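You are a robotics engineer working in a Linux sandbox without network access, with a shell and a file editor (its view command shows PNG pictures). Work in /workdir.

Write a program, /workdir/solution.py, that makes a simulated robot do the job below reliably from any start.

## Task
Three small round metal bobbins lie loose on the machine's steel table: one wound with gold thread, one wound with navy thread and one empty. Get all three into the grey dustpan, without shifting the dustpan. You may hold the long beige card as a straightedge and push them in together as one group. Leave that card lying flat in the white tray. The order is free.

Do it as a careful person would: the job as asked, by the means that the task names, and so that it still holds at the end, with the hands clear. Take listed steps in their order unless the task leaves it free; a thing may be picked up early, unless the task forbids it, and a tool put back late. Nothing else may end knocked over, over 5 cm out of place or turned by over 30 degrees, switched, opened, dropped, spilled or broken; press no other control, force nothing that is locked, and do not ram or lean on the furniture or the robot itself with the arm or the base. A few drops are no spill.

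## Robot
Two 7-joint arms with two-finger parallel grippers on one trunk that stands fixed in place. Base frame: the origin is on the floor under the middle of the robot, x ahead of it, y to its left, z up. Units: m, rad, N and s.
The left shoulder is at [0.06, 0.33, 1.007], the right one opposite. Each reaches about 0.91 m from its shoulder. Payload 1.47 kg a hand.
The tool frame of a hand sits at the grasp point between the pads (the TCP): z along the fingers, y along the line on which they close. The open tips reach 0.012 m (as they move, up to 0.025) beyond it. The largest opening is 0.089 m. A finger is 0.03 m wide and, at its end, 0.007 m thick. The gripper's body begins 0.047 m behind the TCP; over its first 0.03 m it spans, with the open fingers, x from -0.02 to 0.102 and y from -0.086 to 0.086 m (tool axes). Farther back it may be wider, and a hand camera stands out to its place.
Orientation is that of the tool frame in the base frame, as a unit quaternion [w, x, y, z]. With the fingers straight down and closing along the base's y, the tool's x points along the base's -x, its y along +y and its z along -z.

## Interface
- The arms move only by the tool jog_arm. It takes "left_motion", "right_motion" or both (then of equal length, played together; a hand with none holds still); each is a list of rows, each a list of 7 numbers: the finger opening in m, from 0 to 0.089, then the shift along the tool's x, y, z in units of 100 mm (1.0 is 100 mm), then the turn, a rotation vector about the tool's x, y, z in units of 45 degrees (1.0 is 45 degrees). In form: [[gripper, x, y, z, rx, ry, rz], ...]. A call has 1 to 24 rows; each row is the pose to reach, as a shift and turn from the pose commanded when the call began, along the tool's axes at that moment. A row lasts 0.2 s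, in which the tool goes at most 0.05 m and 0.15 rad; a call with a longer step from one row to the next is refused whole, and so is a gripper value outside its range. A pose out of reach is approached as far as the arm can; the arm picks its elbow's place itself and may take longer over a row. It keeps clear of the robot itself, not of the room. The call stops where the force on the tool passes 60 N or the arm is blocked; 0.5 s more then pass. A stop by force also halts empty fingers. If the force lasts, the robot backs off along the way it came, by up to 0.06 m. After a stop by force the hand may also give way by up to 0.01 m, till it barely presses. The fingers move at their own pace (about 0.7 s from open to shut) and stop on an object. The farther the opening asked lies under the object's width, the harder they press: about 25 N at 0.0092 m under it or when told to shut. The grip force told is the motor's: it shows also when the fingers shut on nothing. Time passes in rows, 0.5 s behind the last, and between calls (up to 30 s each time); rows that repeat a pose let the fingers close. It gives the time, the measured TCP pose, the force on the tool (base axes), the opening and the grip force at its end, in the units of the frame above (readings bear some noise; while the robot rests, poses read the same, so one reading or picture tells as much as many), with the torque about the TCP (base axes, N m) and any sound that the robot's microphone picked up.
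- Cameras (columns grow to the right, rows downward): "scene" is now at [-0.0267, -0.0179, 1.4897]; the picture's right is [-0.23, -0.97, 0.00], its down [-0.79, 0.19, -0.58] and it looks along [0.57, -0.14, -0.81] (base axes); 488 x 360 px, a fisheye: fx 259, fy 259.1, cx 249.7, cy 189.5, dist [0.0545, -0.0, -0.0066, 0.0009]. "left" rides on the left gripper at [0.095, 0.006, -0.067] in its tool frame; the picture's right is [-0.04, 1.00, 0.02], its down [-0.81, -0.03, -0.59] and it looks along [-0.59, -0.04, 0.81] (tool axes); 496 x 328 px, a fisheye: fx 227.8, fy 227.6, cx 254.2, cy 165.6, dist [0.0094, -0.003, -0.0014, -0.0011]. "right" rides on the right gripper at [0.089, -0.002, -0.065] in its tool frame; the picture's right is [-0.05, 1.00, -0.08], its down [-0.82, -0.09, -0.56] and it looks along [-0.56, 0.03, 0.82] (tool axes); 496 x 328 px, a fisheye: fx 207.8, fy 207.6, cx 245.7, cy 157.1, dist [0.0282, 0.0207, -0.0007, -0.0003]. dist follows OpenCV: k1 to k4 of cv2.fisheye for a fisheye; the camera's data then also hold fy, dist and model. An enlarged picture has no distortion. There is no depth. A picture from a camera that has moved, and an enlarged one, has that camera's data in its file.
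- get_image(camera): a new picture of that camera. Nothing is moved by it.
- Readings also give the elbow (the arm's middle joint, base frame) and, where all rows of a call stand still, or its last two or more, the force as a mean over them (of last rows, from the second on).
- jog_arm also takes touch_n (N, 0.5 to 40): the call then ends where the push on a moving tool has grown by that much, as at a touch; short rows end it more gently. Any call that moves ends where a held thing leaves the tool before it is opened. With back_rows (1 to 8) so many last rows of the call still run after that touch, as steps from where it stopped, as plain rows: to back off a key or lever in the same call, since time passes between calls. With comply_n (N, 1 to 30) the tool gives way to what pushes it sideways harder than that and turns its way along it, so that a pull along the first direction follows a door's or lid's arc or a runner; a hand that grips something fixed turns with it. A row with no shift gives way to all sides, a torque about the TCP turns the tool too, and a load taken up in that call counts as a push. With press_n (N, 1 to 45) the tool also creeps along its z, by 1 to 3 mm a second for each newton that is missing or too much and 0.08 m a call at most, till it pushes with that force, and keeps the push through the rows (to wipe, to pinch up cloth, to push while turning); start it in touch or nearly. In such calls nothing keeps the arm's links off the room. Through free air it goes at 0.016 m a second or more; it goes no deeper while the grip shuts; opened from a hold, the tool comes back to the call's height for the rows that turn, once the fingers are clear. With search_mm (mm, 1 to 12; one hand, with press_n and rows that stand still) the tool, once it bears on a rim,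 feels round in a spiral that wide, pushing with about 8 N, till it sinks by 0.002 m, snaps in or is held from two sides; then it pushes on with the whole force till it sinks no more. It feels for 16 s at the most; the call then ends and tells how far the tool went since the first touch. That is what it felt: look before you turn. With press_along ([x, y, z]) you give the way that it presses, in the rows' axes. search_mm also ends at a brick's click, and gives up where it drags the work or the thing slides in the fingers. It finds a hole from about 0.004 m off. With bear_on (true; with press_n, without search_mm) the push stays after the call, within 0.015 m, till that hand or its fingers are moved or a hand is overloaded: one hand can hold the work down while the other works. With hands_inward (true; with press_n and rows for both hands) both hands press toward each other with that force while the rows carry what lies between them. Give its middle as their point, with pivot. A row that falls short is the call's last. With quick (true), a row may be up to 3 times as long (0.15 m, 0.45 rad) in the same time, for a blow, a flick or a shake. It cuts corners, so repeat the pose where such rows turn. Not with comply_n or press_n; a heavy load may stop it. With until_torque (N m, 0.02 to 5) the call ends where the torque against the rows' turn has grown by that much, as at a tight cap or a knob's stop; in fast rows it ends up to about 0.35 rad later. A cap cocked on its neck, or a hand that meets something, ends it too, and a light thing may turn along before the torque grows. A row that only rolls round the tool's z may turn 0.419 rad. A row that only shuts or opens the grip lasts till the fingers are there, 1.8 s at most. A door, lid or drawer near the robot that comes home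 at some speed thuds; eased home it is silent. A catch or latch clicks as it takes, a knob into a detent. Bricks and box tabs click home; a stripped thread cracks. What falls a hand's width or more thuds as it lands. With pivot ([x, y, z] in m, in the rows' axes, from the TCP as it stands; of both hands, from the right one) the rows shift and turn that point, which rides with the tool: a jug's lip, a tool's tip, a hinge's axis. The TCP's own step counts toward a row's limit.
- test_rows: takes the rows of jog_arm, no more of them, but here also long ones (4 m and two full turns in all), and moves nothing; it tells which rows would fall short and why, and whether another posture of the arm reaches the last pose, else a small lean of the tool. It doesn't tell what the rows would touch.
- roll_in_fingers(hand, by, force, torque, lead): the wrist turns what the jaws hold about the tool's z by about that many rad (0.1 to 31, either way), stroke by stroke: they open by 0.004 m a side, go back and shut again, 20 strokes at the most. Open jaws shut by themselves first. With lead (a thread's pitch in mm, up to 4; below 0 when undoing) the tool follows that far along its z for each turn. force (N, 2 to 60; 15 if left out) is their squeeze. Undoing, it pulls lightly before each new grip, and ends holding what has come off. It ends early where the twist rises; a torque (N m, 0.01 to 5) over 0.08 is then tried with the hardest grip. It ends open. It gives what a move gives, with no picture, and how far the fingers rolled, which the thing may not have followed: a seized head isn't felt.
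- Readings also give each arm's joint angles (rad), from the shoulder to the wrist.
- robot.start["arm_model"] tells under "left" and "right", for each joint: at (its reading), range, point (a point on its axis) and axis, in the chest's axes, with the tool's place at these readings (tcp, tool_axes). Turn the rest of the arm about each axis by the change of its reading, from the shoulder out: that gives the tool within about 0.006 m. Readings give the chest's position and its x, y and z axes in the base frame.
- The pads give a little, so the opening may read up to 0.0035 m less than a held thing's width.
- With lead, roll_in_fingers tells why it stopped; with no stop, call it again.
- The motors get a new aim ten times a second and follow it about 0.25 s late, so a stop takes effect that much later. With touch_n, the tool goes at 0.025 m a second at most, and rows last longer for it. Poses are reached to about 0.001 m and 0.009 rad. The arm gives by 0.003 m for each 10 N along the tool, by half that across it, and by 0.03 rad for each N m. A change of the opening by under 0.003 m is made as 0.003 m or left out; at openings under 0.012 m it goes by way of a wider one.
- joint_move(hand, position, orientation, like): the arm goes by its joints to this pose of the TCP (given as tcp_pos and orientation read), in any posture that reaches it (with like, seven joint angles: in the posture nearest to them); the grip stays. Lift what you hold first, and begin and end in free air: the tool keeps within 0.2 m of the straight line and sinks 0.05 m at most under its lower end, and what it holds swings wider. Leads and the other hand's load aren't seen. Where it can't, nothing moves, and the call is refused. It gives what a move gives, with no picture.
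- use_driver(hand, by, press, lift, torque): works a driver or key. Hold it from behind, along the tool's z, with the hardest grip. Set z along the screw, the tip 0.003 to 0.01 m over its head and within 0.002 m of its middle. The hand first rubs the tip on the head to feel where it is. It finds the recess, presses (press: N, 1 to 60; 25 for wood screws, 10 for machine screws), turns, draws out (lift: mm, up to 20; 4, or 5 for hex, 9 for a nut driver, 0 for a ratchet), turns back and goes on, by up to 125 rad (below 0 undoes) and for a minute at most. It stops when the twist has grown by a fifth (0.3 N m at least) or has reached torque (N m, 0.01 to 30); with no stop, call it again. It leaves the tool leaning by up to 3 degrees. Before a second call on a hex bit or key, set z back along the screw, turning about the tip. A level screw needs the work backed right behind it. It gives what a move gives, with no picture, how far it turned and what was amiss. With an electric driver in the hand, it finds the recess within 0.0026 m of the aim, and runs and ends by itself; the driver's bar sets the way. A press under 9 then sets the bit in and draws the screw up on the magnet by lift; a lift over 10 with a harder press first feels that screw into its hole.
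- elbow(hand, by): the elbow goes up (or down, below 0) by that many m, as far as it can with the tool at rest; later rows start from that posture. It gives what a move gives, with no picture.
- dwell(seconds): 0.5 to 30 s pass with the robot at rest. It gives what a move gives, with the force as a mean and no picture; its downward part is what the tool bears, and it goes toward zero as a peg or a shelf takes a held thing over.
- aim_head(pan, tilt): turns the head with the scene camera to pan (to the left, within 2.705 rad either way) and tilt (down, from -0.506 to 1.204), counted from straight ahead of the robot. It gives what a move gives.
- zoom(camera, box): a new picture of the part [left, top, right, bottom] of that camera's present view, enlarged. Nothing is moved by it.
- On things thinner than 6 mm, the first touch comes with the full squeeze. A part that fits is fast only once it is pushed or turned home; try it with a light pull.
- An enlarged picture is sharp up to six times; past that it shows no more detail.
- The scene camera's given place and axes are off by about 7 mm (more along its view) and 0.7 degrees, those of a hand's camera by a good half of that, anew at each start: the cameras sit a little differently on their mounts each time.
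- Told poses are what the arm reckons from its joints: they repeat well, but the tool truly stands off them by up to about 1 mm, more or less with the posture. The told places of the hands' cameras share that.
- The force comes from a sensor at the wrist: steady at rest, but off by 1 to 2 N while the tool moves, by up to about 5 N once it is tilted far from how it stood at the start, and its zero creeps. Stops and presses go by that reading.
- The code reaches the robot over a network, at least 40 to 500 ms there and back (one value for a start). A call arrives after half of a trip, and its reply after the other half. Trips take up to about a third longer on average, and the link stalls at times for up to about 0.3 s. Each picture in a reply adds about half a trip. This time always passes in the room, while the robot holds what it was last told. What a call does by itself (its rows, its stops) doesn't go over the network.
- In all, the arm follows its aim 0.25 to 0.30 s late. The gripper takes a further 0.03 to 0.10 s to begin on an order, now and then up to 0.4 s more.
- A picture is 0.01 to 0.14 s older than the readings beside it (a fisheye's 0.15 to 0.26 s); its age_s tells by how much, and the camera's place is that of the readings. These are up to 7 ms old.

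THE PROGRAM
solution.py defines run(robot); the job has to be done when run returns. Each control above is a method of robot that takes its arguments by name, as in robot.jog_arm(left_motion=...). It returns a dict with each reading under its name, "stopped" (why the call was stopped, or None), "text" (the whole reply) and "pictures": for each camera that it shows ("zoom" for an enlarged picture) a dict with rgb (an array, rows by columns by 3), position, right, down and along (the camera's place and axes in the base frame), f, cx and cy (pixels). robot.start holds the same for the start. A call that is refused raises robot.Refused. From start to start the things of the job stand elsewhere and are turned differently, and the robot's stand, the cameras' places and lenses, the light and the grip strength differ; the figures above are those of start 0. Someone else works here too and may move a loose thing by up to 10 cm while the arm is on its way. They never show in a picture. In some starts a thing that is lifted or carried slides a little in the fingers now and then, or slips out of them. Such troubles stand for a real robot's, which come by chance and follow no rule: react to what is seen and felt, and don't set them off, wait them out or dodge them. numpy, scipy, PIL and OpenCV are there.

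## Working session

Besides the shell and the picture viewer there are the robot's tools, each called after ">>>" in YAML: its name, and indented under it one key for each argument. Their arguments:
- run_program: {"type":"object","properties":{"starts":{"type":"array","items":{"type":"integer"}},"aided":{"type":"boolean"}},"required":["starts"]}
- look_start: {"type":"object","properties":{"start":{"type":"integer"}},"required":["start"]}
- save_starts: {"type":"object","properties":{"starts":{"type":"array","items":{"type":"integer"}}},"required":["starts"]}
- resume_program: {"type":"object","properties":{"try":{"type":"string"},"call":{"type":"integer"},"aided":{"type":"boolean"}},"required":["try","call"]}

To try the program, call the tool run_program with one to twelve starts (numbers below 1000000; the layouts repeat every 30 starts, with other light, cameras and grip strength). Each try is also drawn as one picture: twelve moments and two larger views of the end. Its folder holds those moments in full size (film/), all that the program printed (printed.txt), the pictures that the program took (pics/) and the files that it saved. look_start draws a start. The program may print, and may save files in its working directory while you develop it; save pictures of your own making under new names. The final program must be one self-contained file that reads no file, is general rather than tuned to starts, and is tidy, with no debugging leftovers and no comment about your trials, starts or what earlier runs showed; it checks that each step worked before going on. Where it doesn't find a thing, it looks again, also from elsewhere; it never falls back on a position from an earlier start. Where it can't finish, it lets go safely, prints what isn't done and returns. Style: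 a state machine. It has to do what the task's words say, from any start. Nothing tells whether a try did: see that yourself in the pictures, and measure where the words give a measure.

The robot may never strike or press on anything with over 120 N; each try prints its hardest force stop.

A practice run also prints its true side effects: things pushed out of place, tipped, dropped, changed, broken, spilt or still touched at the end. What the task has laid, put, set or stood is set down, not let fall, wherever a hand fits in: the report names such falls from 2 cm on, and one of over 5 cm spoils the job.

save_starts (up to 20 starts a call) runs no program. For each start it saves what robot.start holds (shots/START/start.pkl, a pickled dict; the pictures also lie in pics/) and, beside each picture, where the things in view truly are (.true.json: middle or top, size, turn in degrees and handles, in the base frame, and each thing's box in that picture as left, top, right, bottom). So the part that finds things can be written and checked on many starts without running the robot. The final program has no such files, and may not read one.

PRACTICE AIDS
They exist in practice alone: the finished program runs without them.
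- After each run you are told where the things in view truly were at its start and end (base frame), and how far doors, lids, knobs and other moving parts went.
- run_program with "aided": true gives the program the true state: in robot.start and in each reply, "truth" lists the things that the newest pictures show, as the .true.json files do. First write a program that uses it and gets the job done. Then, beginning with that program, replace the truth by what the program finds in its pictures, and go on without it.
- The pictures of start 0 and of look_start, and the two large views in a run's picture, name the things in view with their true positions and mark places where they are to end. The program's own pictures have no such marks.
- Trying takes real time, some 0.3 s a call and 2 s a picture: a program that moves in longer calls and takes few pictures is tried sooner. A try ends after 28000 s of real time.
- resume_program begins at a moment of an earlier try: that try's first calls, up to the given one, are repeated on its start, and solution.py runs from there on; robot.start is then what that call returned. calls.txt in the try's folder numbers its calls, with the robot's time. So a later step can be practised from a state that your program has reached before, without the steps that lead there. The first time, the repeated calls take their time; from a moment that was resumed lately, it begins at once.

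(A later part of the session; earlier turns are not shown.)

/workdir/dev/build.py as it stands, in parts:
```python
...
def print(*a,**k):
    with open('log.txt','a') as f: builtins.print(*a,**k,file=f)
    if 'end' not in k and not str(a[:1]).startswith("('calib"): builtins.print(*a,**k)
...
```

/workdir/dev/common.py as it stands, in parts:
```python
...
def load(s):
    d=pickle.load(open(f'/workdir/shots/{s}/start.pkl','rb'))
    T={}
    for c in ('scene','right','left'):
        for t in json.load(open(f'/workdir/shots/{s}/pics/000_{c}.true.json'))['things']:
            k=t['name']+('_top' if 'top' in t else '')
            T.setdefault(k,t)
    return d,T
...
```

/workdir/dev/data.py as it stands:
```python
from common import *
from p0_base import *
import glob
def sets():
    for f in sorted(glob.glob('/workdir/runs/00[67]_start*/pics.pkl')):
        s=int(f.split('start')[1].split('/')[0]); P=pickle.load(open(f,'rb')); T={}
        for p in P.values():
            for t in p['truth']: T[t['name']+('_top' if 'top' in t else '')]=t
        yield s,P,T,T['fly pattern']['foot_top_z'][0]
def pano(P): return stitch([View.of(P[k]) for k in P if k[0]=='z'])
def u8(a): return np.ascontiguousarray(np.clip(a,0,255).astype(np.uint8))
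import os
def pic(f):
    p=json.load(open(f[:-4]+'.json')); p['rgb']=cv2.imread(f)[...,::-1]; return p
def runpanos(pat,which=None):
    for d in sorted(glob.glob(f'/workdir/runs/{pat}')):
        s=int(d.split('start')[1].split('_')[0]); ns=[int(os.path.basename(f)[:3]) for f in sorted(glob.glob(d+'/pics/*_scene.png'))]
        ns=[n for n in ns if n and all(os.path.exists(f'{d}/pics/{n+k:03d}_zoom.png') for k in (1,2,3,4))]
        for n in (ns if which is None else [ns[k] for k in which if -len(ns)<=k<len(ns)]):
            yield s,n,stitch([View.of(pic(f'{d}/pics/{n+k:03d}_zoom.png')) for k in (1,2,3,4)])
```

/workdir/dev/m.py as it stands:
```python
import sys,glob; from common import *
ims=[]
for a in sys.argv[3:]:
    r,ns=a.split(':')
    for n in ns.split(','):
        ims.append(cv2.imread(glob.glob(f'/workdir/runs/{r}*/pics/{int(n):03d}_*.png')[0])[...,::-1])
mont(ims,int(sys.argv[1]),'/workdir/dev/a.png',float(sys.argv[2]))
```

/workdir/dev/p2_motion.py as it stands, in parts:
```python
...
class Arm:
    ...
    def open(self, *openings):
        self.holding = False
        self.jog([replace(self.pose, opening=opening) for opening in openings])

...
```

View /workdir/dev/a.png

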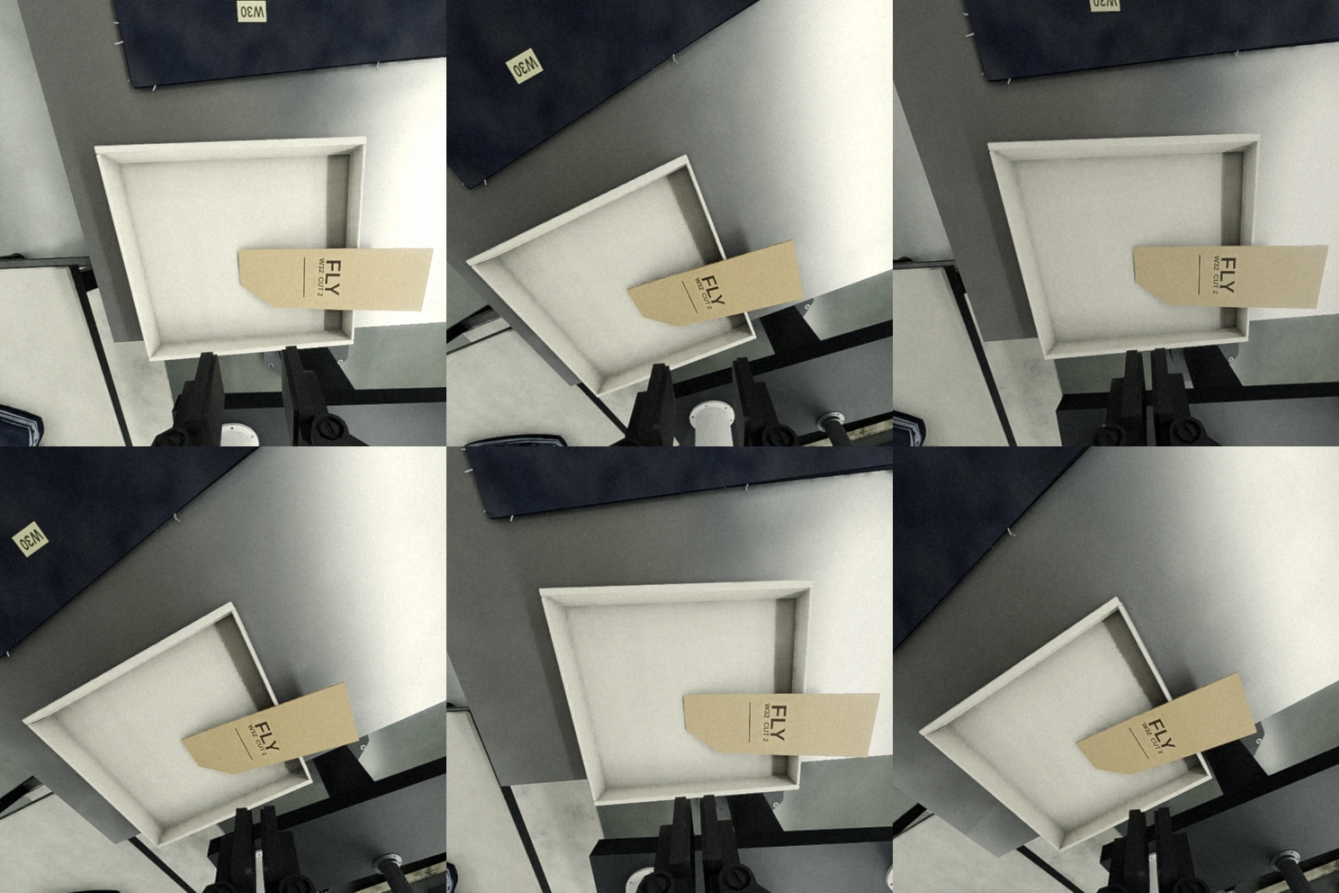

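```bash
cd /workdir/dev && sed -n '1,/def card_stowage/p' p3_plan.py
```

```text
from p2_motion import *
#CUT

# ---------------------------------------------------------------- planning

BARE_DEPTH = 0.22           # bare steel from the table's front edge to the cloth
MACHINE_DEPTH = 0.305       # from the front edge to where the machine hangs over the table
BOBBIN_OPENING, RELEASE_OPENING = 0.048, 0.04
CARRY_HEIGHT = 0.016
CARD_SLANTS, CARD_INSET = np.radians([30, 23]), 0.018   # how the card lies on the table's edge to be taken
CARD_BITE = 0.018                                   # how far the fingers reach onto its faces
CARD_SLACK, CARD_PLAY = 0.007, np.radians(14)       # of the card between fingers that steer it
LEAST_GAPS = np.array([-0.05, -0.002, 0.008, 0.005])    # from the sliding card to the cloth, tray, dustpan, bobbins
GOOD_GAPS = np.array([-0.015, 0.024, 0.048, 0.02])


@dataclass
class Block:
    """An obstacle: a footprint between two heights."""
    footprint: Thing
    top: float
    bottom: float = 0.0

    def gap(self, points):
        return np.max([self.footprint.gap(points), points[..., 2] - self.top, self.bottom - points[..., 2]], 0)


def clearance(points, blocks):
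    return min((block.gap(points).min() for block in blocks), default=1.0)


def hulls(poses):
    return np.vstack([pose.hull() for pose in poses])


def by_cost(options):
    return sorted(options, key=lambda pair: pair[0])


def cheapest(options, works):
    """Of (cost, option) pairs, the option of least cost that works, or None."""
    return next((option for _, option in by_cost(options)[:120] if works(option)), None)


def pitched(yaw, degrees):
    return rot_z(yaw) @ rot_y(np.radians(degrees)) @ LEVEL


@dataclass
class Bench:
    """What lies where on the table, and the moves that fit between it."""
    table: float
    edge: Thing
    pan: Thing
    tray: Thing
    failures: list          # places and headings at which a grip has failed
    card: Thing = None
    bobbins: tuple = ()

    def region(self):
        return self.edge.part([0.13, -0.05], (0.4, 1.3))

    def floor(self, xy):
        """The height of what a thing at xy lies on."""
        return self.table + PAN_FLOOR * (self.pan.gap(xy) < 0) + TRAY_FLOOR * (self.tray.gap(xy) < 0)

    def in_pan(self, xy):
        return self.pan.gap(xy) < 0 and self.pan.local(xy)[0] < 0.032

    def loose_bobbins(self):
        return [xy for xy in self.bobbins if not self.in_pan(xy)]

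    def add_card(self, view):
        card = find_card(view, self.table, self.region())
        if card and self.edge.local(card.xy)[0] > -0.015 and self.pan.gap(card.xy) > 0:
            self.card = self.card or card

    def add_bobbins(self, view):
        """Takes in the bobbins that a view shows; the hole in the dustpan's handle isn't one."""
        hole = view.points(view.pixels(at_height(self.pan.world([-0.22, 0]), self.table + 0.06)),
                           self.table + BOBBIN_HEIGHT)
        for score, xy in find_bobbins(view, self.table, self.region()):
            if DEBUG and score > 4: print((round(score), *(xy*1000).astype(int).tolist()), end=' ')
            known = any(distance(xy, other) < 0.02 for other in self.bobbins)
            printed = self.card is not None and self.card.gap(xy) < 0 and score < 12
            if score > 6 and distance(xy, hole) > 0.03 and self.edge.local(xy)[0] > 0 and not known and not printed:
                self.bobbins = (*self.bobbins, xy)[:3]

    def untried(self, xy, yaw, radius):
        return all(distance(xy, bad.xy) > radius or abs(wrap(yaw - bad.yaw, np.pi)) > 0.4 for bad in self.failures)

    def machine(self):
        return Block(self.edge.part([MACHINE_DEPTH + 0.5, 0], (1.0, 3.0)), self.table + 0.7, self.table + 0.095)

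    def walls(self):
        """Those of the tray and the dustpan, and the dustpan's handle."""
        parts = [(self.pan.part([-0.1, 0], (0.016, PAN_SIZE[1])), PAN_HEIGHT),
                 (self.pan.part([-0.168, 0], (0.135, 0.03)), 0.064)]
        width, length = self.tray.size
        for side in (-0.5, 0.5):
            parts += [(self.tray.part([side * (width - TRAY_WALL), 0], (TRAY_WALL, length)), TRAY_HEIGHT),
                      (self.tray.part([0, side * (length - TRAY_WALL)], (width, TRAY_WALL)), TRAY_HEIGHT)]
            parts += [(self.pan.part([x + 0.018, side * 0.24], (0.036, 0.008)),
                       np.interp(x, [-0.055, 0.098], [PAN_HEIGHT, 0.007])) for x in np.arange(-0.108, 0.1, 0.036)]
        return [Block(footprint, self.table + height) for footprint, height in parts]

    def fixtures(self):
        return [self.machine(), *self.walls()]

    def furniture(self):
        return [*self.fixtures(), Block(self.edge.part([0.5, 0], (1.0, 3.0)), self.table)]

    def bobbin_blocks(self, but=(0.0, 0.0)):
        return [Block(Thing(xy, 0.0, (0.023, 0.023)), self.floor(xy) + BOBBIN_HEIGHT)
                for xy in self.bobbins if distance(xy, but) > 0.018]

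    def card_blocks(self):
        return [Block(self.card, self.table + CARD_THICKNESS)] if self.card else []

    def gaps(self, xy):
        """How far places on the table are from the cloth, the tray, the dustpan and the nearest bobbin."""
        handle = self.pan.part([-0.168, 0], (0.135, 0.03))
        bobbins = [distance(xy, bobbin) - BOBBIN_RADIUS for bobbin in (self.pan.xy, *self.bobbins)]
        return np.stack([BARE_DEPTH - self.edge.local(xy)[..., 0], self.tray.gap(xy),
                         np.minimum(self.pan.gap(xy), handle.gap(xy)), np.min(bobbins, 0)], -1)

    def bare_spots(self):
        """Places of bare table in front of the robot, the roomiest first."""
        spots = self.edge.world(grid(np.arange(0.05, 0.17, 0.02), np.arange(-0.3, 0.1, 0.02))).reshape(-1, 2)
        room = np.min([self.gaps(spots).min(-1), self.edge.local(spots)[:, 0],
                       *(block.footprint.gap(spots) for block in self.card_blocks())], 0)
        return spots[np.argsort(-room)[:12]]

    def viewpoints(self, arm, point, length):
        """Poses that aim the tool at a point from that far: from three sides first, then from others."""
        bearing, poses = heading(point - arm.chain.points[0]), []
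        for roll in np.linspace(-2.1, 2.1, 7):
            options = [(lean, Pose(point, rot_z(bearing) @ rot_y(-lean) @ rot_z(np.pi + roll) @ DOWN,
                                   arm.pose.opening).backed(length / np.cos(lean))) for lean in (0, 0.2, 0.35, 0.5, 0.65)]
            pose = cheapest(options, lambda p: clearance(p.hull(), self.fixtures()) > 0.015 and arm.reaches([p]))
            poses += [pose] if pose else []
        return [poses[k] for k in dict.fromkeys([len(poses) // 2, 0, len(poses) - 1, *range(len(poses))]) if poses]

    def bobbin_grip(self, arm, xy, margin):
        """The poses over and at a bobbin with most room for the hand, or None."""
        fixed, floor = self.fixtures() + self.bobbin_blocks(but=xy), self.floor(xy)
        options = []
        for yaw in np.radians(np.arange(0, 360, 10)):
            for lean in (0, 0.17, -0.17, 0.33, -0.33, 0.45, -0.45):
                pose = Pose.standing(xy, floor + 0.001, rot_z(yaw) @ rot_y(lean) @ DOWN, BOBBIN_OPENING)
                poses = [pose.backed(0.09 / np.cos(lean)), pose]
                points = hulls([*poses, pose.backed(0.03)])
                outward = (pose.position - arm.chain.points[0])[:2] @ pose.axes[:2, 2] >= 0
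                room = clearance(points, fixed) if outward and self.untried(xy, yaw, 0.008) else -1.0
                if room > margin:
                    room = 0.1 * min(room, 0.06) + min(room, 0.025) + min(room, clearance(points, self.card_blocks()), 0.01)
                    options.append((0.03 * abs(lean) - room - 0.001 * pose.axes[1, 0] * arm.side, poses))
        return cheapest(options, arm.reaches)

    def pan_spots(self):
        """Free places in the dustpan, each with the ways that lead there: straight, by the mouth, over a wall."""
        spots = [(-0.03, -0.055), (-0.03, 0.055), (-0.03, 0.0), (0.012, -0.03), (0.012, 0.03)]
        ways = [[], [(0.15, 0.0)]]
        for side in (-1, 1):
            across = [(0.07, 0.175 * side), (0.07, 0.06 * side)]
            ways += [across, [(-0.15, 0.175 * side), *across], [(-0.16, 0.075 * side)]]
        return [[self.pan.world([*way, spot]) for way in ways] for spot in spots
                if all(distance(self.pan.world(spot), xy) > 0.042 for xy in self.bobbins if self.in_pan(xy))]

    def bobbin_carry(self, arm, joints, start, xy, spots):
        """Poses that take the bobbin at xy, as low as can be, to over the first of the spots in reach, or None."""
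        blocks, depth = self.walls() + self.bobbin_blocks(but=xy), self.edge.local(xy)[0]
        outset = [xy] + [xy - (depth - 0.21) * self.edge.ahead()] * int(depth > 0.24)
        start = replace(start, opening=2 * BOBBIN_RADIUS)
        yaw, lean = heading(-start.axes[:, 0]), np.arcsin(start.axes[2, 0])
        for ways in spots:
            options = []
            for way, turn in product(ways, (0, -0.7, 0.7, -1.4, 1.4)):
                corners = np.vstack([*outset, way])
                lengths = np.r_[0, np.cumsum(distance(corners[1:], corners[:-1]))]
                poses = [Pose.standing(corner, self.table + CARRY_HEIGHT,
                                       rot_z(yaw + k * turn) @ rot_y((1 - k) * lean) @ DOWN, start.opening)
                         for corner, k in zip(corners, lengths / lengths[-1])]
                poses = poses[:1] + interpolate(poses, 0.025, 0.11)
                points = np.array([pose.hull() for pose in poses])
                lifts = np.max([(block.footprint.gap(points) < 0.02) * (block.top + 0.006 - points[..., 2])
                                for block in blocks], (0, 2))
                lifts = ndimage.maximum_filter1d(np.maximum(lifts, 0), 3)
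                headroom = self.machine().gap(points + lifts[:, None, None] * UP).min()
                if lifts.max() < 0.08 and headroom > 0 and (self.edge.local(way[:-1])[:, 0] > 0.03).all():
                    poses = [pose.shifted(lift * UP) for pose, lift in zip(poses, lifts)]
                    options.append((20 * (lifts.max() - min(headroom, 0.02)) + lengths[-1] + 0.02 * abs(turn), poses))
            path = cheapest(options, lambda poses: arm.chain.follow(joints, poses) is not None)
            if path:
                return path
        return None

    def bobbin_job(self, arms, xy):
        """The arm for a bobbin, its grip and the spots to carry it to: in the dustpan, or else for the left arm
        on the table where the right one reaches it. None if neither arm can."""
        relay = [[spot[None]] for spot in self.bare_spots() if distance(spot, arms["right"].chain.points[0]) < 0.64]
        for margin in (0.008, -0.002):
            for arm, spots in ((arms["right"], self.pan_spots()), (arms["left"], relay)):
                grip = self.bobbin_grip(arm, xy, margin)
                if grip and self.bobbin_carry(arm, arm.posture(grip[-1]), grip[-1], xy, spots):
                    return arm, grip, spots
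        return None

    def face_grip(self, card):
        """The poses, from above, that end with the fingers round an overhanging card's faces; or None.
        The wrist then has to fit between the shoulders."""
        slant = wrap(card.yaw - self.edge.yaw, np.pi)
        card = replace(card, yaw=self.edge.yaw + slant)
        for along in np.copysign([0.04, 0.05, 0.06], slant):
            tips = at_height(card.world([CARD_BITE - card.size[0] / 2, along]), self.table + CARD_THICKNESS / 2)
            grip = Pose(tips, pitched(card.yaw, 0), 0.03).backed(tip_reach(0.0))
            before = grip.backed(0.04)
            poses = [replace(before.shifted(SAFE_HEIGHT * UP), axes=pitched(card.yaw, 12)), before, grip]
            if (-0.145 < before.backed(0.26).position[1] < 0.18
                    and clearance(hulls(interpolate(poses, 0.02)), self.furniture()) > 0.004):
                return poses
        return None

    def card_carry(self, card, grip, pitch):
        """For a card taken with that grip: the poses to over the tray; then the pose in which its far edge
        stands on the tray's floor and those in which the lower finger lets its near edge down."""
        tray = replace(self.tray, yaw=wrap(self.tray.yaw - 0.7, np.pi) + 0.7)
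        along, _, middle = (at_height(card.xy, self.table) - grip.position) @ grip.axes
        width, reach, far = card.size[0], middle + card.size[0] / 2, 0.065

        def holding(xy, height, yaw, degrees):
            return Pose(at_height(xy, self.table + height), pitched(yaw, degrees), 0.0).backed(reach)

        inward, goal = grip.backed(-reach).position + 0.06 * rot_z(self.edge.yaw)[:, 0], tray.world([far, along])
        carry = [grip.shifted(0.01 * UP), grip.backed(-0.01).shifted(0.04 * UP),
                 holding(inward, 0.075, heading(grip.axes[:, 2]), 12),
                 holding(tray.world([0.03, along]), 0.06, max(tray.yaw, 0.3), pitch),
                 holding(goal, 0.052, tray.yaw, 55)]
        lay = [holding(goal, TRAY_FLOOR + 0.002, tray.yaw, 55)]
        for behind, degrees in ((width - 0.009, 62), (width + 0.016, 68)):
            axes = pitched(tray.yaw, degrees)
            lower_tip = at_height(tray.world([far - behind, along]), self.table + TRAY_FLOOR + 0.008)
            lay.append(Pose(lower_tip - 0.0275 * axes[:, 1], axes, 0.055).backed(tip_reach(0.055)))
        return carry, lay

    def card_stowage(self, arm, card):
```

```bash
cd /workdir/dev && cat t2.py | head -30; sed -n 1,196p p1_vision.py
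```

```text
from data import *
from p3_plan import *
import time,sys,types,os
np.set_printoptions(precision=3,suppress=True,linewidth=200)
EDGE=pickle.load(open('/workdir/dev/edges.pkl','rb'))
def mk(s):
    e,T,z=EDGE[s]; d,_=load(s%20); rob=types.SimpleNamespace(start=d)
    th=lambda t:Thing(np.array(t['centre'][:2]),wrap(np.radians(t['yaw']),np.pi),np.array(t['size'][:2]))
    t=T['dustpan_top']; pan=Thing(np.array(t['top'][:2]),np.radians(t['yaw'])).part([0.026,0],PAN_SIZE)
    return Bench(z,e,pan,th(T['issue tray']),[],th(T['fly pattern']),tuple(np.array(T[k]['centre'][:2]) for k in T if 'bobbin' in k)),Arm(rob,'left'),Arm(rob,'right')
def bob(b,A):
    o=''
    for xy in sorted(b.bobbins,key=lambda xy:distance(xy,b.pan.xy)):
        j=b.bobbin_job(A,xy)
        if j is None: o+='NOGRIP '
        else:
            a,g,sp=j; c=b.bobbin_carry(a,a.posture(g[1]),g[1],xy,sp)
            o+=f"[{a.hand[0]} l{np.degrees(np.arcsin(g[1].axes[2,0])):.0f} c{clearance(hulls(g),b.fixtures()+b.bobbin_blocks(xy))*1000:.0f} h{round((max(p.tip_height() for p in c)-b.table)*1000)} v{len(b.viewpoints(a,at_height(xy,b.table+.011),.11))}] "
        b.bobbins=tuple(q for q in b.bobbins if q is not xy)+((b.pan_spots()[0][0][-1]),)
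    return o
def card(b,A):
    o=''
    for it in range(5):
        st=b.card_stowage(A['left'],b.card)
        if st: return o+f"OK y {b.card.xy[1]:.2f} a {np.degrees(wrap(b.card.yaw,np.pi)):.0f} wrist {st[0][1].backed(.26).position[1]:.2f} pitch {np.degrees(np.arcsin(-st[1][3].axes[2,2])):.0f} room {b.gaps(b.card.outline()).min(0)}"
        t0=time.time(); j=b.card_slide(A)
        if j is None: return o+f'NOSLIDE routes {len(list(b.card_routes(0.52)))} {time.time()-t0:.0f}s'
        p=j[1][-1]; o+=f'{j[0].hand[0]}{len(j[1])//2-1} {time.time()-t0:.1f}s '
        b.card=Thing(p.backed(-0.018).position[:2],wrap(heading(p.axes[:,1]),np.pi)+0.03,b.card.size)
    return o+'LOOP'
from p0_base import *
#CUT

# ---------------------------------------------------------------- finding things

BOBBIN_RADIUS, BOBBIN_HEIGHT = 0.0127, 0.011
CARD_THICKNESS = 0.003
CARD_CELL = 0.0015          # of the grid on which the card is looked for
TRAY_SIZE, TRAY_HEIGHT, TRAY_FLOOR, TRAY_WALL = np.array([0.211, 0.249]), 0.038, 0.0035, 0.0058
PAN_SIZE, PAN_HEIGHT, PAN_FLOOR = (0.216, 0.245), 0.05, 0.005
PAN_BED = Thing(np.array([-0.026, 0.0]), 0.0, (0.143, 0.202)) #DEV


class Wireframe:
    """Points on a thing's edges, each with the direction in which the picture should get darker."""

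    def __init__(self, edges):
        """edges: (start, end, kind). A "step" is darker to the right of start -> end, a "line" to either side.
        "outer" and "inner" are the top edges of a light wall; where its face shows, the face's foot counts."""
        share = np.linspace(0.04, 0.96, 16)[:, None]
        self.edges = [(np.array(a, float), np.array(b, float), kind) for a, b, kind in edges]
        self.points = np.vstack([a + share * (b - a) for a, b, _ in self.edges])
        normals = np.repeat([np.cross(b - a, UP) for a, b, _ in self.edges], len(share), 0)
        self.normals = normals / np.linalg.norm(normals, axis=1, keepdims=True)
        self.kinds = np.repeat([kind for _, _, kind in self.edges], len(share))

    def match(self, view, image, table, poses, reach):
        """How well, up to 1, the image shows the edges for each pose (x, y, yaw, x scale, y scale)."""
        x, y, yaw, sx, sy = np.atleast_2d(poses).T[..., None]

        def turned(a, b):
            return np.stack([a * np.cos(yaw) - b * np.sin(yaw), a * np.sin(yaw) + b * np.cos(yaw)], -1)

        xy = np.stack([x, y], -1) + turned(sx * self.points[:, 0], sy * self.points[:, 1])
        normals = turned(*self.normals.T[:2])
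        outside = ((view.position[:2] - xy) * normals).sum(-1) > 0
        foot, crease = (self.kinds == "outer") & outside, (self.kinds == "inner") & ~outside
        z = table + np.select([foot, crease], [0, TRAY_FLOOR], self.points[:, 2])
        normals *= (reach + 0.003 * crease)[..., None]
        left, middle, right = (view.sample(image, at_height(xy + side * normals, z)) for side in (-1, 0, 1))
        step = np.select([crease, self.kinds == "inner", self.kinds == "line"],
                         [4 * (np.minimum(left, right) - middle), 2 * (right - left), np.abs(left - right)],
                         left - right)
        return (step / (np.abs(step) + 0.12)).mean(-1)

    def guesses(self, view, table, lines, anchors):
        """Poses that lay one of the anchor edges along one of the picture's straight lines."""
        poses = []
        for start, end, _ in (self.edges[k] for k in anchors):
            length = distance(start, end)
            for a, b in view.points(lines, table + start[2])[..., :2]:
                spare = length - distance(a, b)
                if not -0.03 < spare < length - 0.07 or not 0.25 < a[0] < 0.95:
                    continue
                for way in ((b - a) / distance(a, b), (a - b) / distance(a, b)):
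                    yaw = heading(way) - heading(end - start)
                    origin = (a + b) / 2 - (rot_z(yaw) @ (start + end) / 2)[:2]
                    slides = np.arange(-abs(spare) / 2 - 0.005, abs(spare) / 2 + 0.006, 0.005)
                    poses += [[*(origin + slide * way), yaw, 1, 1] for slide in slides]
        return np.array(poses[:30000]).reshape(-1, 5)

    def scan(self, view, image, table, pose, span, scales):
        """The best of the poses that are shifted by up to span from the given one and have one of the scales."""
        shifts = grid(*[np.arange(-span, span + 1e-6, 0.003)] * 2).reshape(-1, 2)
        poses = np.vstack([np.c_[pose[:2] + shifts, np.tile([pose[2], k, k], (len(shifts), 1))] for k in scales])
        return poses[np.argmax(self.match(view, image, table, poses, 0.003))]

    def refine(self, view, image, table, pose, scalings=(), reaches=(0.003, 0.002, 0.0012)):
        """The best pose near the given one, and its match; scalings are the ways its size may change."""
        moves = np.vstack([np.diag([1, 1, 8, 0, 0])[:3], *[[0, 0, 0, *s] for s in scalings]])
        pose = np.array(pose, float)
        for reach in reaches:
            fit = minimize(lambda k: -self.match(view, image, table, pose + k @ moves * reach, reach)[0],
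                           np.zeros(len(moves)), method="Nelder-Mead",
                           options={"initial_simplex": np.eye(len(moves) + 1, len(moves)), "xatol": 0.08,
                                    "fatol": 1e-3, "maxfev": 250})
            pose = pose + fit.x @ moves * reach
        return pose, -fit.fun


def rectangle(size, z, kind):
    corners = at_height(np.array([[1, -1], [1, 1], [-1, 1], [-1, -1]]) * np.asarray(size) / 2, z)
    return [(corners[k], corners[(k + 1) % 4], kind) for k in range(4)]


CARD_FRAME = Wireframe(rectangle((1, 1), CARD_THICKNESS / 2, "step"))
TRAY_INSIDE = rectangle(TRAY_SIZE - 2 * TRAY_WALL, TRAY_HEIGHT, "inner")
TRAY_SHAPE = Wireframe(rectangle(TRAY_SIZE, TRAY_HEIGHT, "outer"))
TRAY_FROM_AFAR = Wireframe(rectangle(TRAY_SIZE, TRAY_HEIGHT, "step") + TRAY_SHAPE.edges + TRAY_INSIDE)
TRAY_FROM_ABOVE = Wireframe(rectangle(TRAY_SIZE, TRAY_HEIGHT, "line") + TRAY_INSIDE)
PAN_FRAME = Wireframe([
    ((0.066, -0.115, 0.005), (0.066, 0.115, 0.005), "step"),      # the floor meets the dark lip
    ((0.108, 0.118, 0.0), (0.108, -0.118, 0.0), "step"),          # the lip meets the table
    ((-0.105, 0.12, 0.048), (-0.105, -0.12, 0.048), "line"),     # back wall
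    ((-0.055, 0.122, 0.048), (0.098, 0.122, 0.007), "line"),     # side walls
    ((-0.055, -0.122, 0.048), (0.098, -0.122, 0.007), "line")])


def straight_lines(tone):
    found = cv2.createLineSegmentDetector().detect(np.clip((tone - 3.0) * 95, 0, 255).astype(np.uint8))[0]
    lines = np.zeros((0, 2, 2)) if found is None else found.reshape(-1, 2, 2)
    return lines[distance(lines[:, 0], lines[:, 1]) > 40]


def patch(view, image, thing, xs, ys, z):
    return view.sample(image, at_height(thing.world(grid(np.linspace(*xs, 25), np.linspace(*ys, 25))), z))


def search(view, tone, table, frame, anchors, fit):
    """The best (thing, score) that fit(pose) makes of the frame's likeliest poses in the whole view."""
    poses = frame.guesses(view, table, straight_lines(tone), anchors)
    results = [(None, 0.0)]
    if len(poses):
        poses = poses[np.argsort(-frame.match(view, tone, table, poses, 0.005))]
    while len(poses) and len(results) < 8:
        results.append(fit(poses[0]))
        poses = poses[(distance(poses, poses[0]) > 0.015) | (np.abs(wrap(poses[:, 2] - poses[0, 2], np.pi)) > 0.3)]
    return max(results, key=lambda result: result[1])


def find_pan(view, table):
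    """The dustpan, its x toward the mouth, or None: an even dark lip, an even light floor, a hole in the handle."""
    tone = view.tone(0.8)

    def fit(pose):
        pose, match = PAN_FRAME.refine(view, tone, table, PAN_FRAME.scan(view, tone, table, pose, 0.009, [1]))
        pan = Thing(pose[:2], wrap(pose[2]), PAN_SIZE)
        floor = patch(view, tone, pan, (-0.04, 0.055), (-0.08, 0.08), table + PAN_FLOOR)
        lip = patch(view, tone, pan, (0.073, 0.1), (-0.1, 0.1), table + 0.003)
        handle = patch(view, tone, pan, (-0.241, -0.201), (-0.02, 0.02), table + 0.06)
        around = np.min([np.roll(handle, np.rint(4 * way).astype(int), (0, 1)) for way in circle(8)], 0)
        contrast, hole = np.percentile(floor, 25) - np.percentile(lip, 85), (around - handle)[4:-4, 4:-4].max()
        if DEBUG == 2: LOG.append((pan,match,contrast,hole))
        return pan, match + min(contrast, 0.3) - max(contrast - 1.0, 0.0) + min(0.6 * hole, 0.35)

    pan, score = search(view, tone, table, PAN_FRAME, [0], fit)
    if DEBUG: print('pan', round(score,2), end=' ')
    return pan if score > 0.9 else None


def tray_fits(view, tone, table, rough, frame):
    """The frame's best pose and match near a rough place of the tray, lengthwise and crosswise."""
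    for yaw in (rough.yaw, rough.yaw + np.pi / 2):
        pose = frame.scan(view, tone, table, np.array([*rough.xy, yaw]), 0.045, np.arange(0.92, 1.09, 0.02))
        pose, match = frame.refine(view, tone, table, pose, [(6, 0), (0, 6)])
        yield pose, match - abs(pose[3] - pose[4])


def tray_at(pose):
    return Thing(pose[:2], wrap(pose[2], np.pi), TRAY_SIZE * pose[3:])


def find_tray(view, table):
    """The tray, its y along its length, or None: a light box with darker ground all round it."""
    tone = view.tone(0.8)

    def contrast(pose):
        return np.mean([TRAY_SHAPE.match(view, tone, table, pose, reach) for reach in (0.01, 0.016, 0.022, 0.028)])

    def fit(pose):
        pose, match = TRAY_FROM_AFAR.refine(view, tone, table, pose, [(6, 6)])
        return tray_at(pose), match + contrast(pose)

    rough = search(view, tone, table, TRAY_FROM_AFAR, [0, 1], fit)[0]
    if rough is None:
        return None
    fits = [(pose, match + contrast(pose)) for pose, match in tray_fits(view, tone, table, rough, TRAY_FROM_AFAR)]
    pose, score = max(fits, key=lambda result: result[1])
    if DEBUG: print('tray', np.round(sorted(r[1] for r in fits),2), end=' ')
    return tray_at(pose) if score > 0.75 else None


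def find_tray_from_above(view, table, rough):
    """The tray as a view into it shows it near its rough place, or None."""
    pose, match = max(tray_fits(view, view.tone(0.8), table, rough, TRAY_FROM_ABOVE), key=lambda result: result[1])
    if DEBUG: print('above', round(match,2), end=' ')
    return tray_at(pose) if match > 0.48 else None


def find_edge(view, table):
    """The table's front edge as a frame on it whose x points inward: the farthest of the long lines there."""
    xs, ys = np.arange(0.28, 0.64, 0.001), np.arange(-0.6, 0.35, 0.008)
    tone, slopes = view.tone(0.7), np.arange(-0.3, 0.3, 0.0025)
    image = view.sample(tone, at_height(grid(np.arange(0.08, 0.84, 0.001), ys), table))
    step = np.roll(image, -2, 0) - np.roll(image, 2, 0)
    step = step / (np.abs(step) + 0.06)
    rows = np.rint((xs[None, :, None] - 0.08 - slopes[:, None, None] * ys) / 0.001).astype(int)
    support = step[rows, np.arange(len(ys))].mean(-1)
    best = np.argmax((support ** 2).sum(1))
    support = support[best]
    strongest = np.argmax(np.abs(support))
    if DEBUG: print('edge', [(int(k-strongest),round(float(support[k]),2)) for k in range(1,len(xs)-1) if abs(support[k])>0.15 and abs(support[k])==np.abs(support[max(k-4,0):k+5]).max()], end=' ')
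    peaks = np.flatnonzero((support == ndimage.maximum_filter1d(support, 9)) & (support > max(0.35, 0.55 * support.max())))
    peaks = peaks[np.abs(peaks - strongest) < 60]
    return Thing(np.array([xs[peaks.max()], 0.0]), float(np.arctan(slopes[best]))) if len(peaks) else None
```

```bash
cd /workdir/dev && export OMP_NUM_THREADS=1 && ls ../runs/028_start14/pics | grep png | sed -n '50,110p' | tr '\n' ' '; python3 - <<'E'
import pickle,numpy as np
f=open('/workdir/runs/028_start14/bench.pkl','rb')
try:
    while 1:
        r=pickle.load(f); print(r[0],r[1],'tray',r[5][0].round(4),round(np.degrees(r[5][1]),1),np.round(r[5][2],4),'card',r[6][0].round(3),round(np.degrees(r[6][1])))
except EOFError: pass
E
sed -n '160,185p' ../runs/028_start14/calls.txt; cat ed.py
```

```text
153_zoom.png 162_scene.png 163_zoom.png 164_zoom.png 165_zoom.png 166_zoom.png 168_zoom.png 170_zoom.png 184_scene.png 185_zoom.png 186_zoom.png 187_zoom.png 188_zoom.png 190_zoom.png 192_zoom.png 201_scene.png 202_zoom.png 203_zoom.png 204_zoom.png 205_zoom.png 207_zoom.png 209_zoom.png 211_zoom.png 213_zoom.png 217_zoom.png 226_scene.png 227_zoom.png 228_zoom.png 229_zoom.png 230_zoom.png 232_zoom.png 234_zoom.png 236_zoom.png 238_zoom.png 242_zoom.png 245_scene.png 246_zoom.png 247_zoom.png 248_zoom.png 249_zoom.png 251_zoom.png 253_zoom.png 255_zoom.png 257_zoom.png 261_zoom.png 269_scene.png 270_zoom.png 271_zoom.png 272_zoom.png 273_zoom.png 275_zoom.png 277_zoom.png 286_left.png 294_scene.png 295_zoom.png 296_zoom.png 297_zoom.png 298_zoom.png 300_zoom.png slide_card 198.5 tray [0.5054 0.3453] 1.8 [0.2229 0.2588] card [0.546 0.007] 82
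slide_card 232.8 tray [0.5054 0.3453] 1.8 [0.2229 0.2588] card [0.546 0.007] 82
slide_card 261.7 tray [0.5053 0.3457] 1.8 [0.2227 0.2587] card [0.494 0.073] 35
slide_card 295.8 tray [0.5052 0.3452] 1.8 [0.2227 0.2586] card [0.495 0.073] 34
inspect_rim 354.1 tray [0.5053 0.346 ] 1.8 [0.2229 0.2587] card [0.504 0.143] 2
inspect_rim 384.9 tray [0.5042 0.3451] 2.1 [0.2239 0.2603] card [0.49  0.119] 7
slide_card 414.0 tray [0.5046 0.3452] 2.0 [0.2238 0.2599] card [0.489 0.119] 8
inspect_rim 434.7 tray [0.482  0.3515] -6.5 [0.2229 0.2593] card [0.495 0.122] 27
slide_card 447.1 tray [0.4826 0.3511] -6.5 [0.2233 0.2596] card [0.494 0.123] 27
inspect_rim 465.4 tray [0.4823 0.351 ] -6.5 [0.2228 0.2591] card [0.495 0.122] 27
slide_card 492.4 tray [0.4821 0.3511] -6.6 [0.2228 0.259 ] card [0.494 0.123] 27
160 351.2 s zoom
161 354.1 s joint_move
162 354.4 s zoom
163 358.6 s joint_move
164 361.2 s jog_arm
165 364.4 s jog_arm
166 366.0 s jog_arm
167 367.1 s jog_arm
168 371.0 s joint_move
169 372.5 s aim_head
170 372.9 s get_image
171 373.5 s zoom
172 374.1 s zoom
173 374.7 s zoom
174 375.3 s zoom
175 381.5 s joint_move
176 381.9 s zoom
177 384.9 s joint_move
178 385.3 s zoom
179 388.3 s joint_move
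180 388.7 s zoom
181 391.8 s joint_move
182 392.3 s zoom
183 397.8 s joint_move
184 400.7 s jog_arm
185 401.1 s zoom
def sub(fn,a,b,cnt=1):
    s=open(fn).read(); assert s.count(a)>=1,(fn,a); open(fn,'w').write(s.replace(a,b,cnt))
def between(fn,a,b,new):
    s=open(fn).read(); i=s.index(a); j=s.index(b,i); open(fn,'w').write(s[:i]+new+s[j:])
```

```bash
cd /workdir/dev && export OMP_NUM_THREADS=1 && python3 m.py 4 0.68 028_start14:168,170,190,192,217,232,234,242
```

```text
(no output)
```

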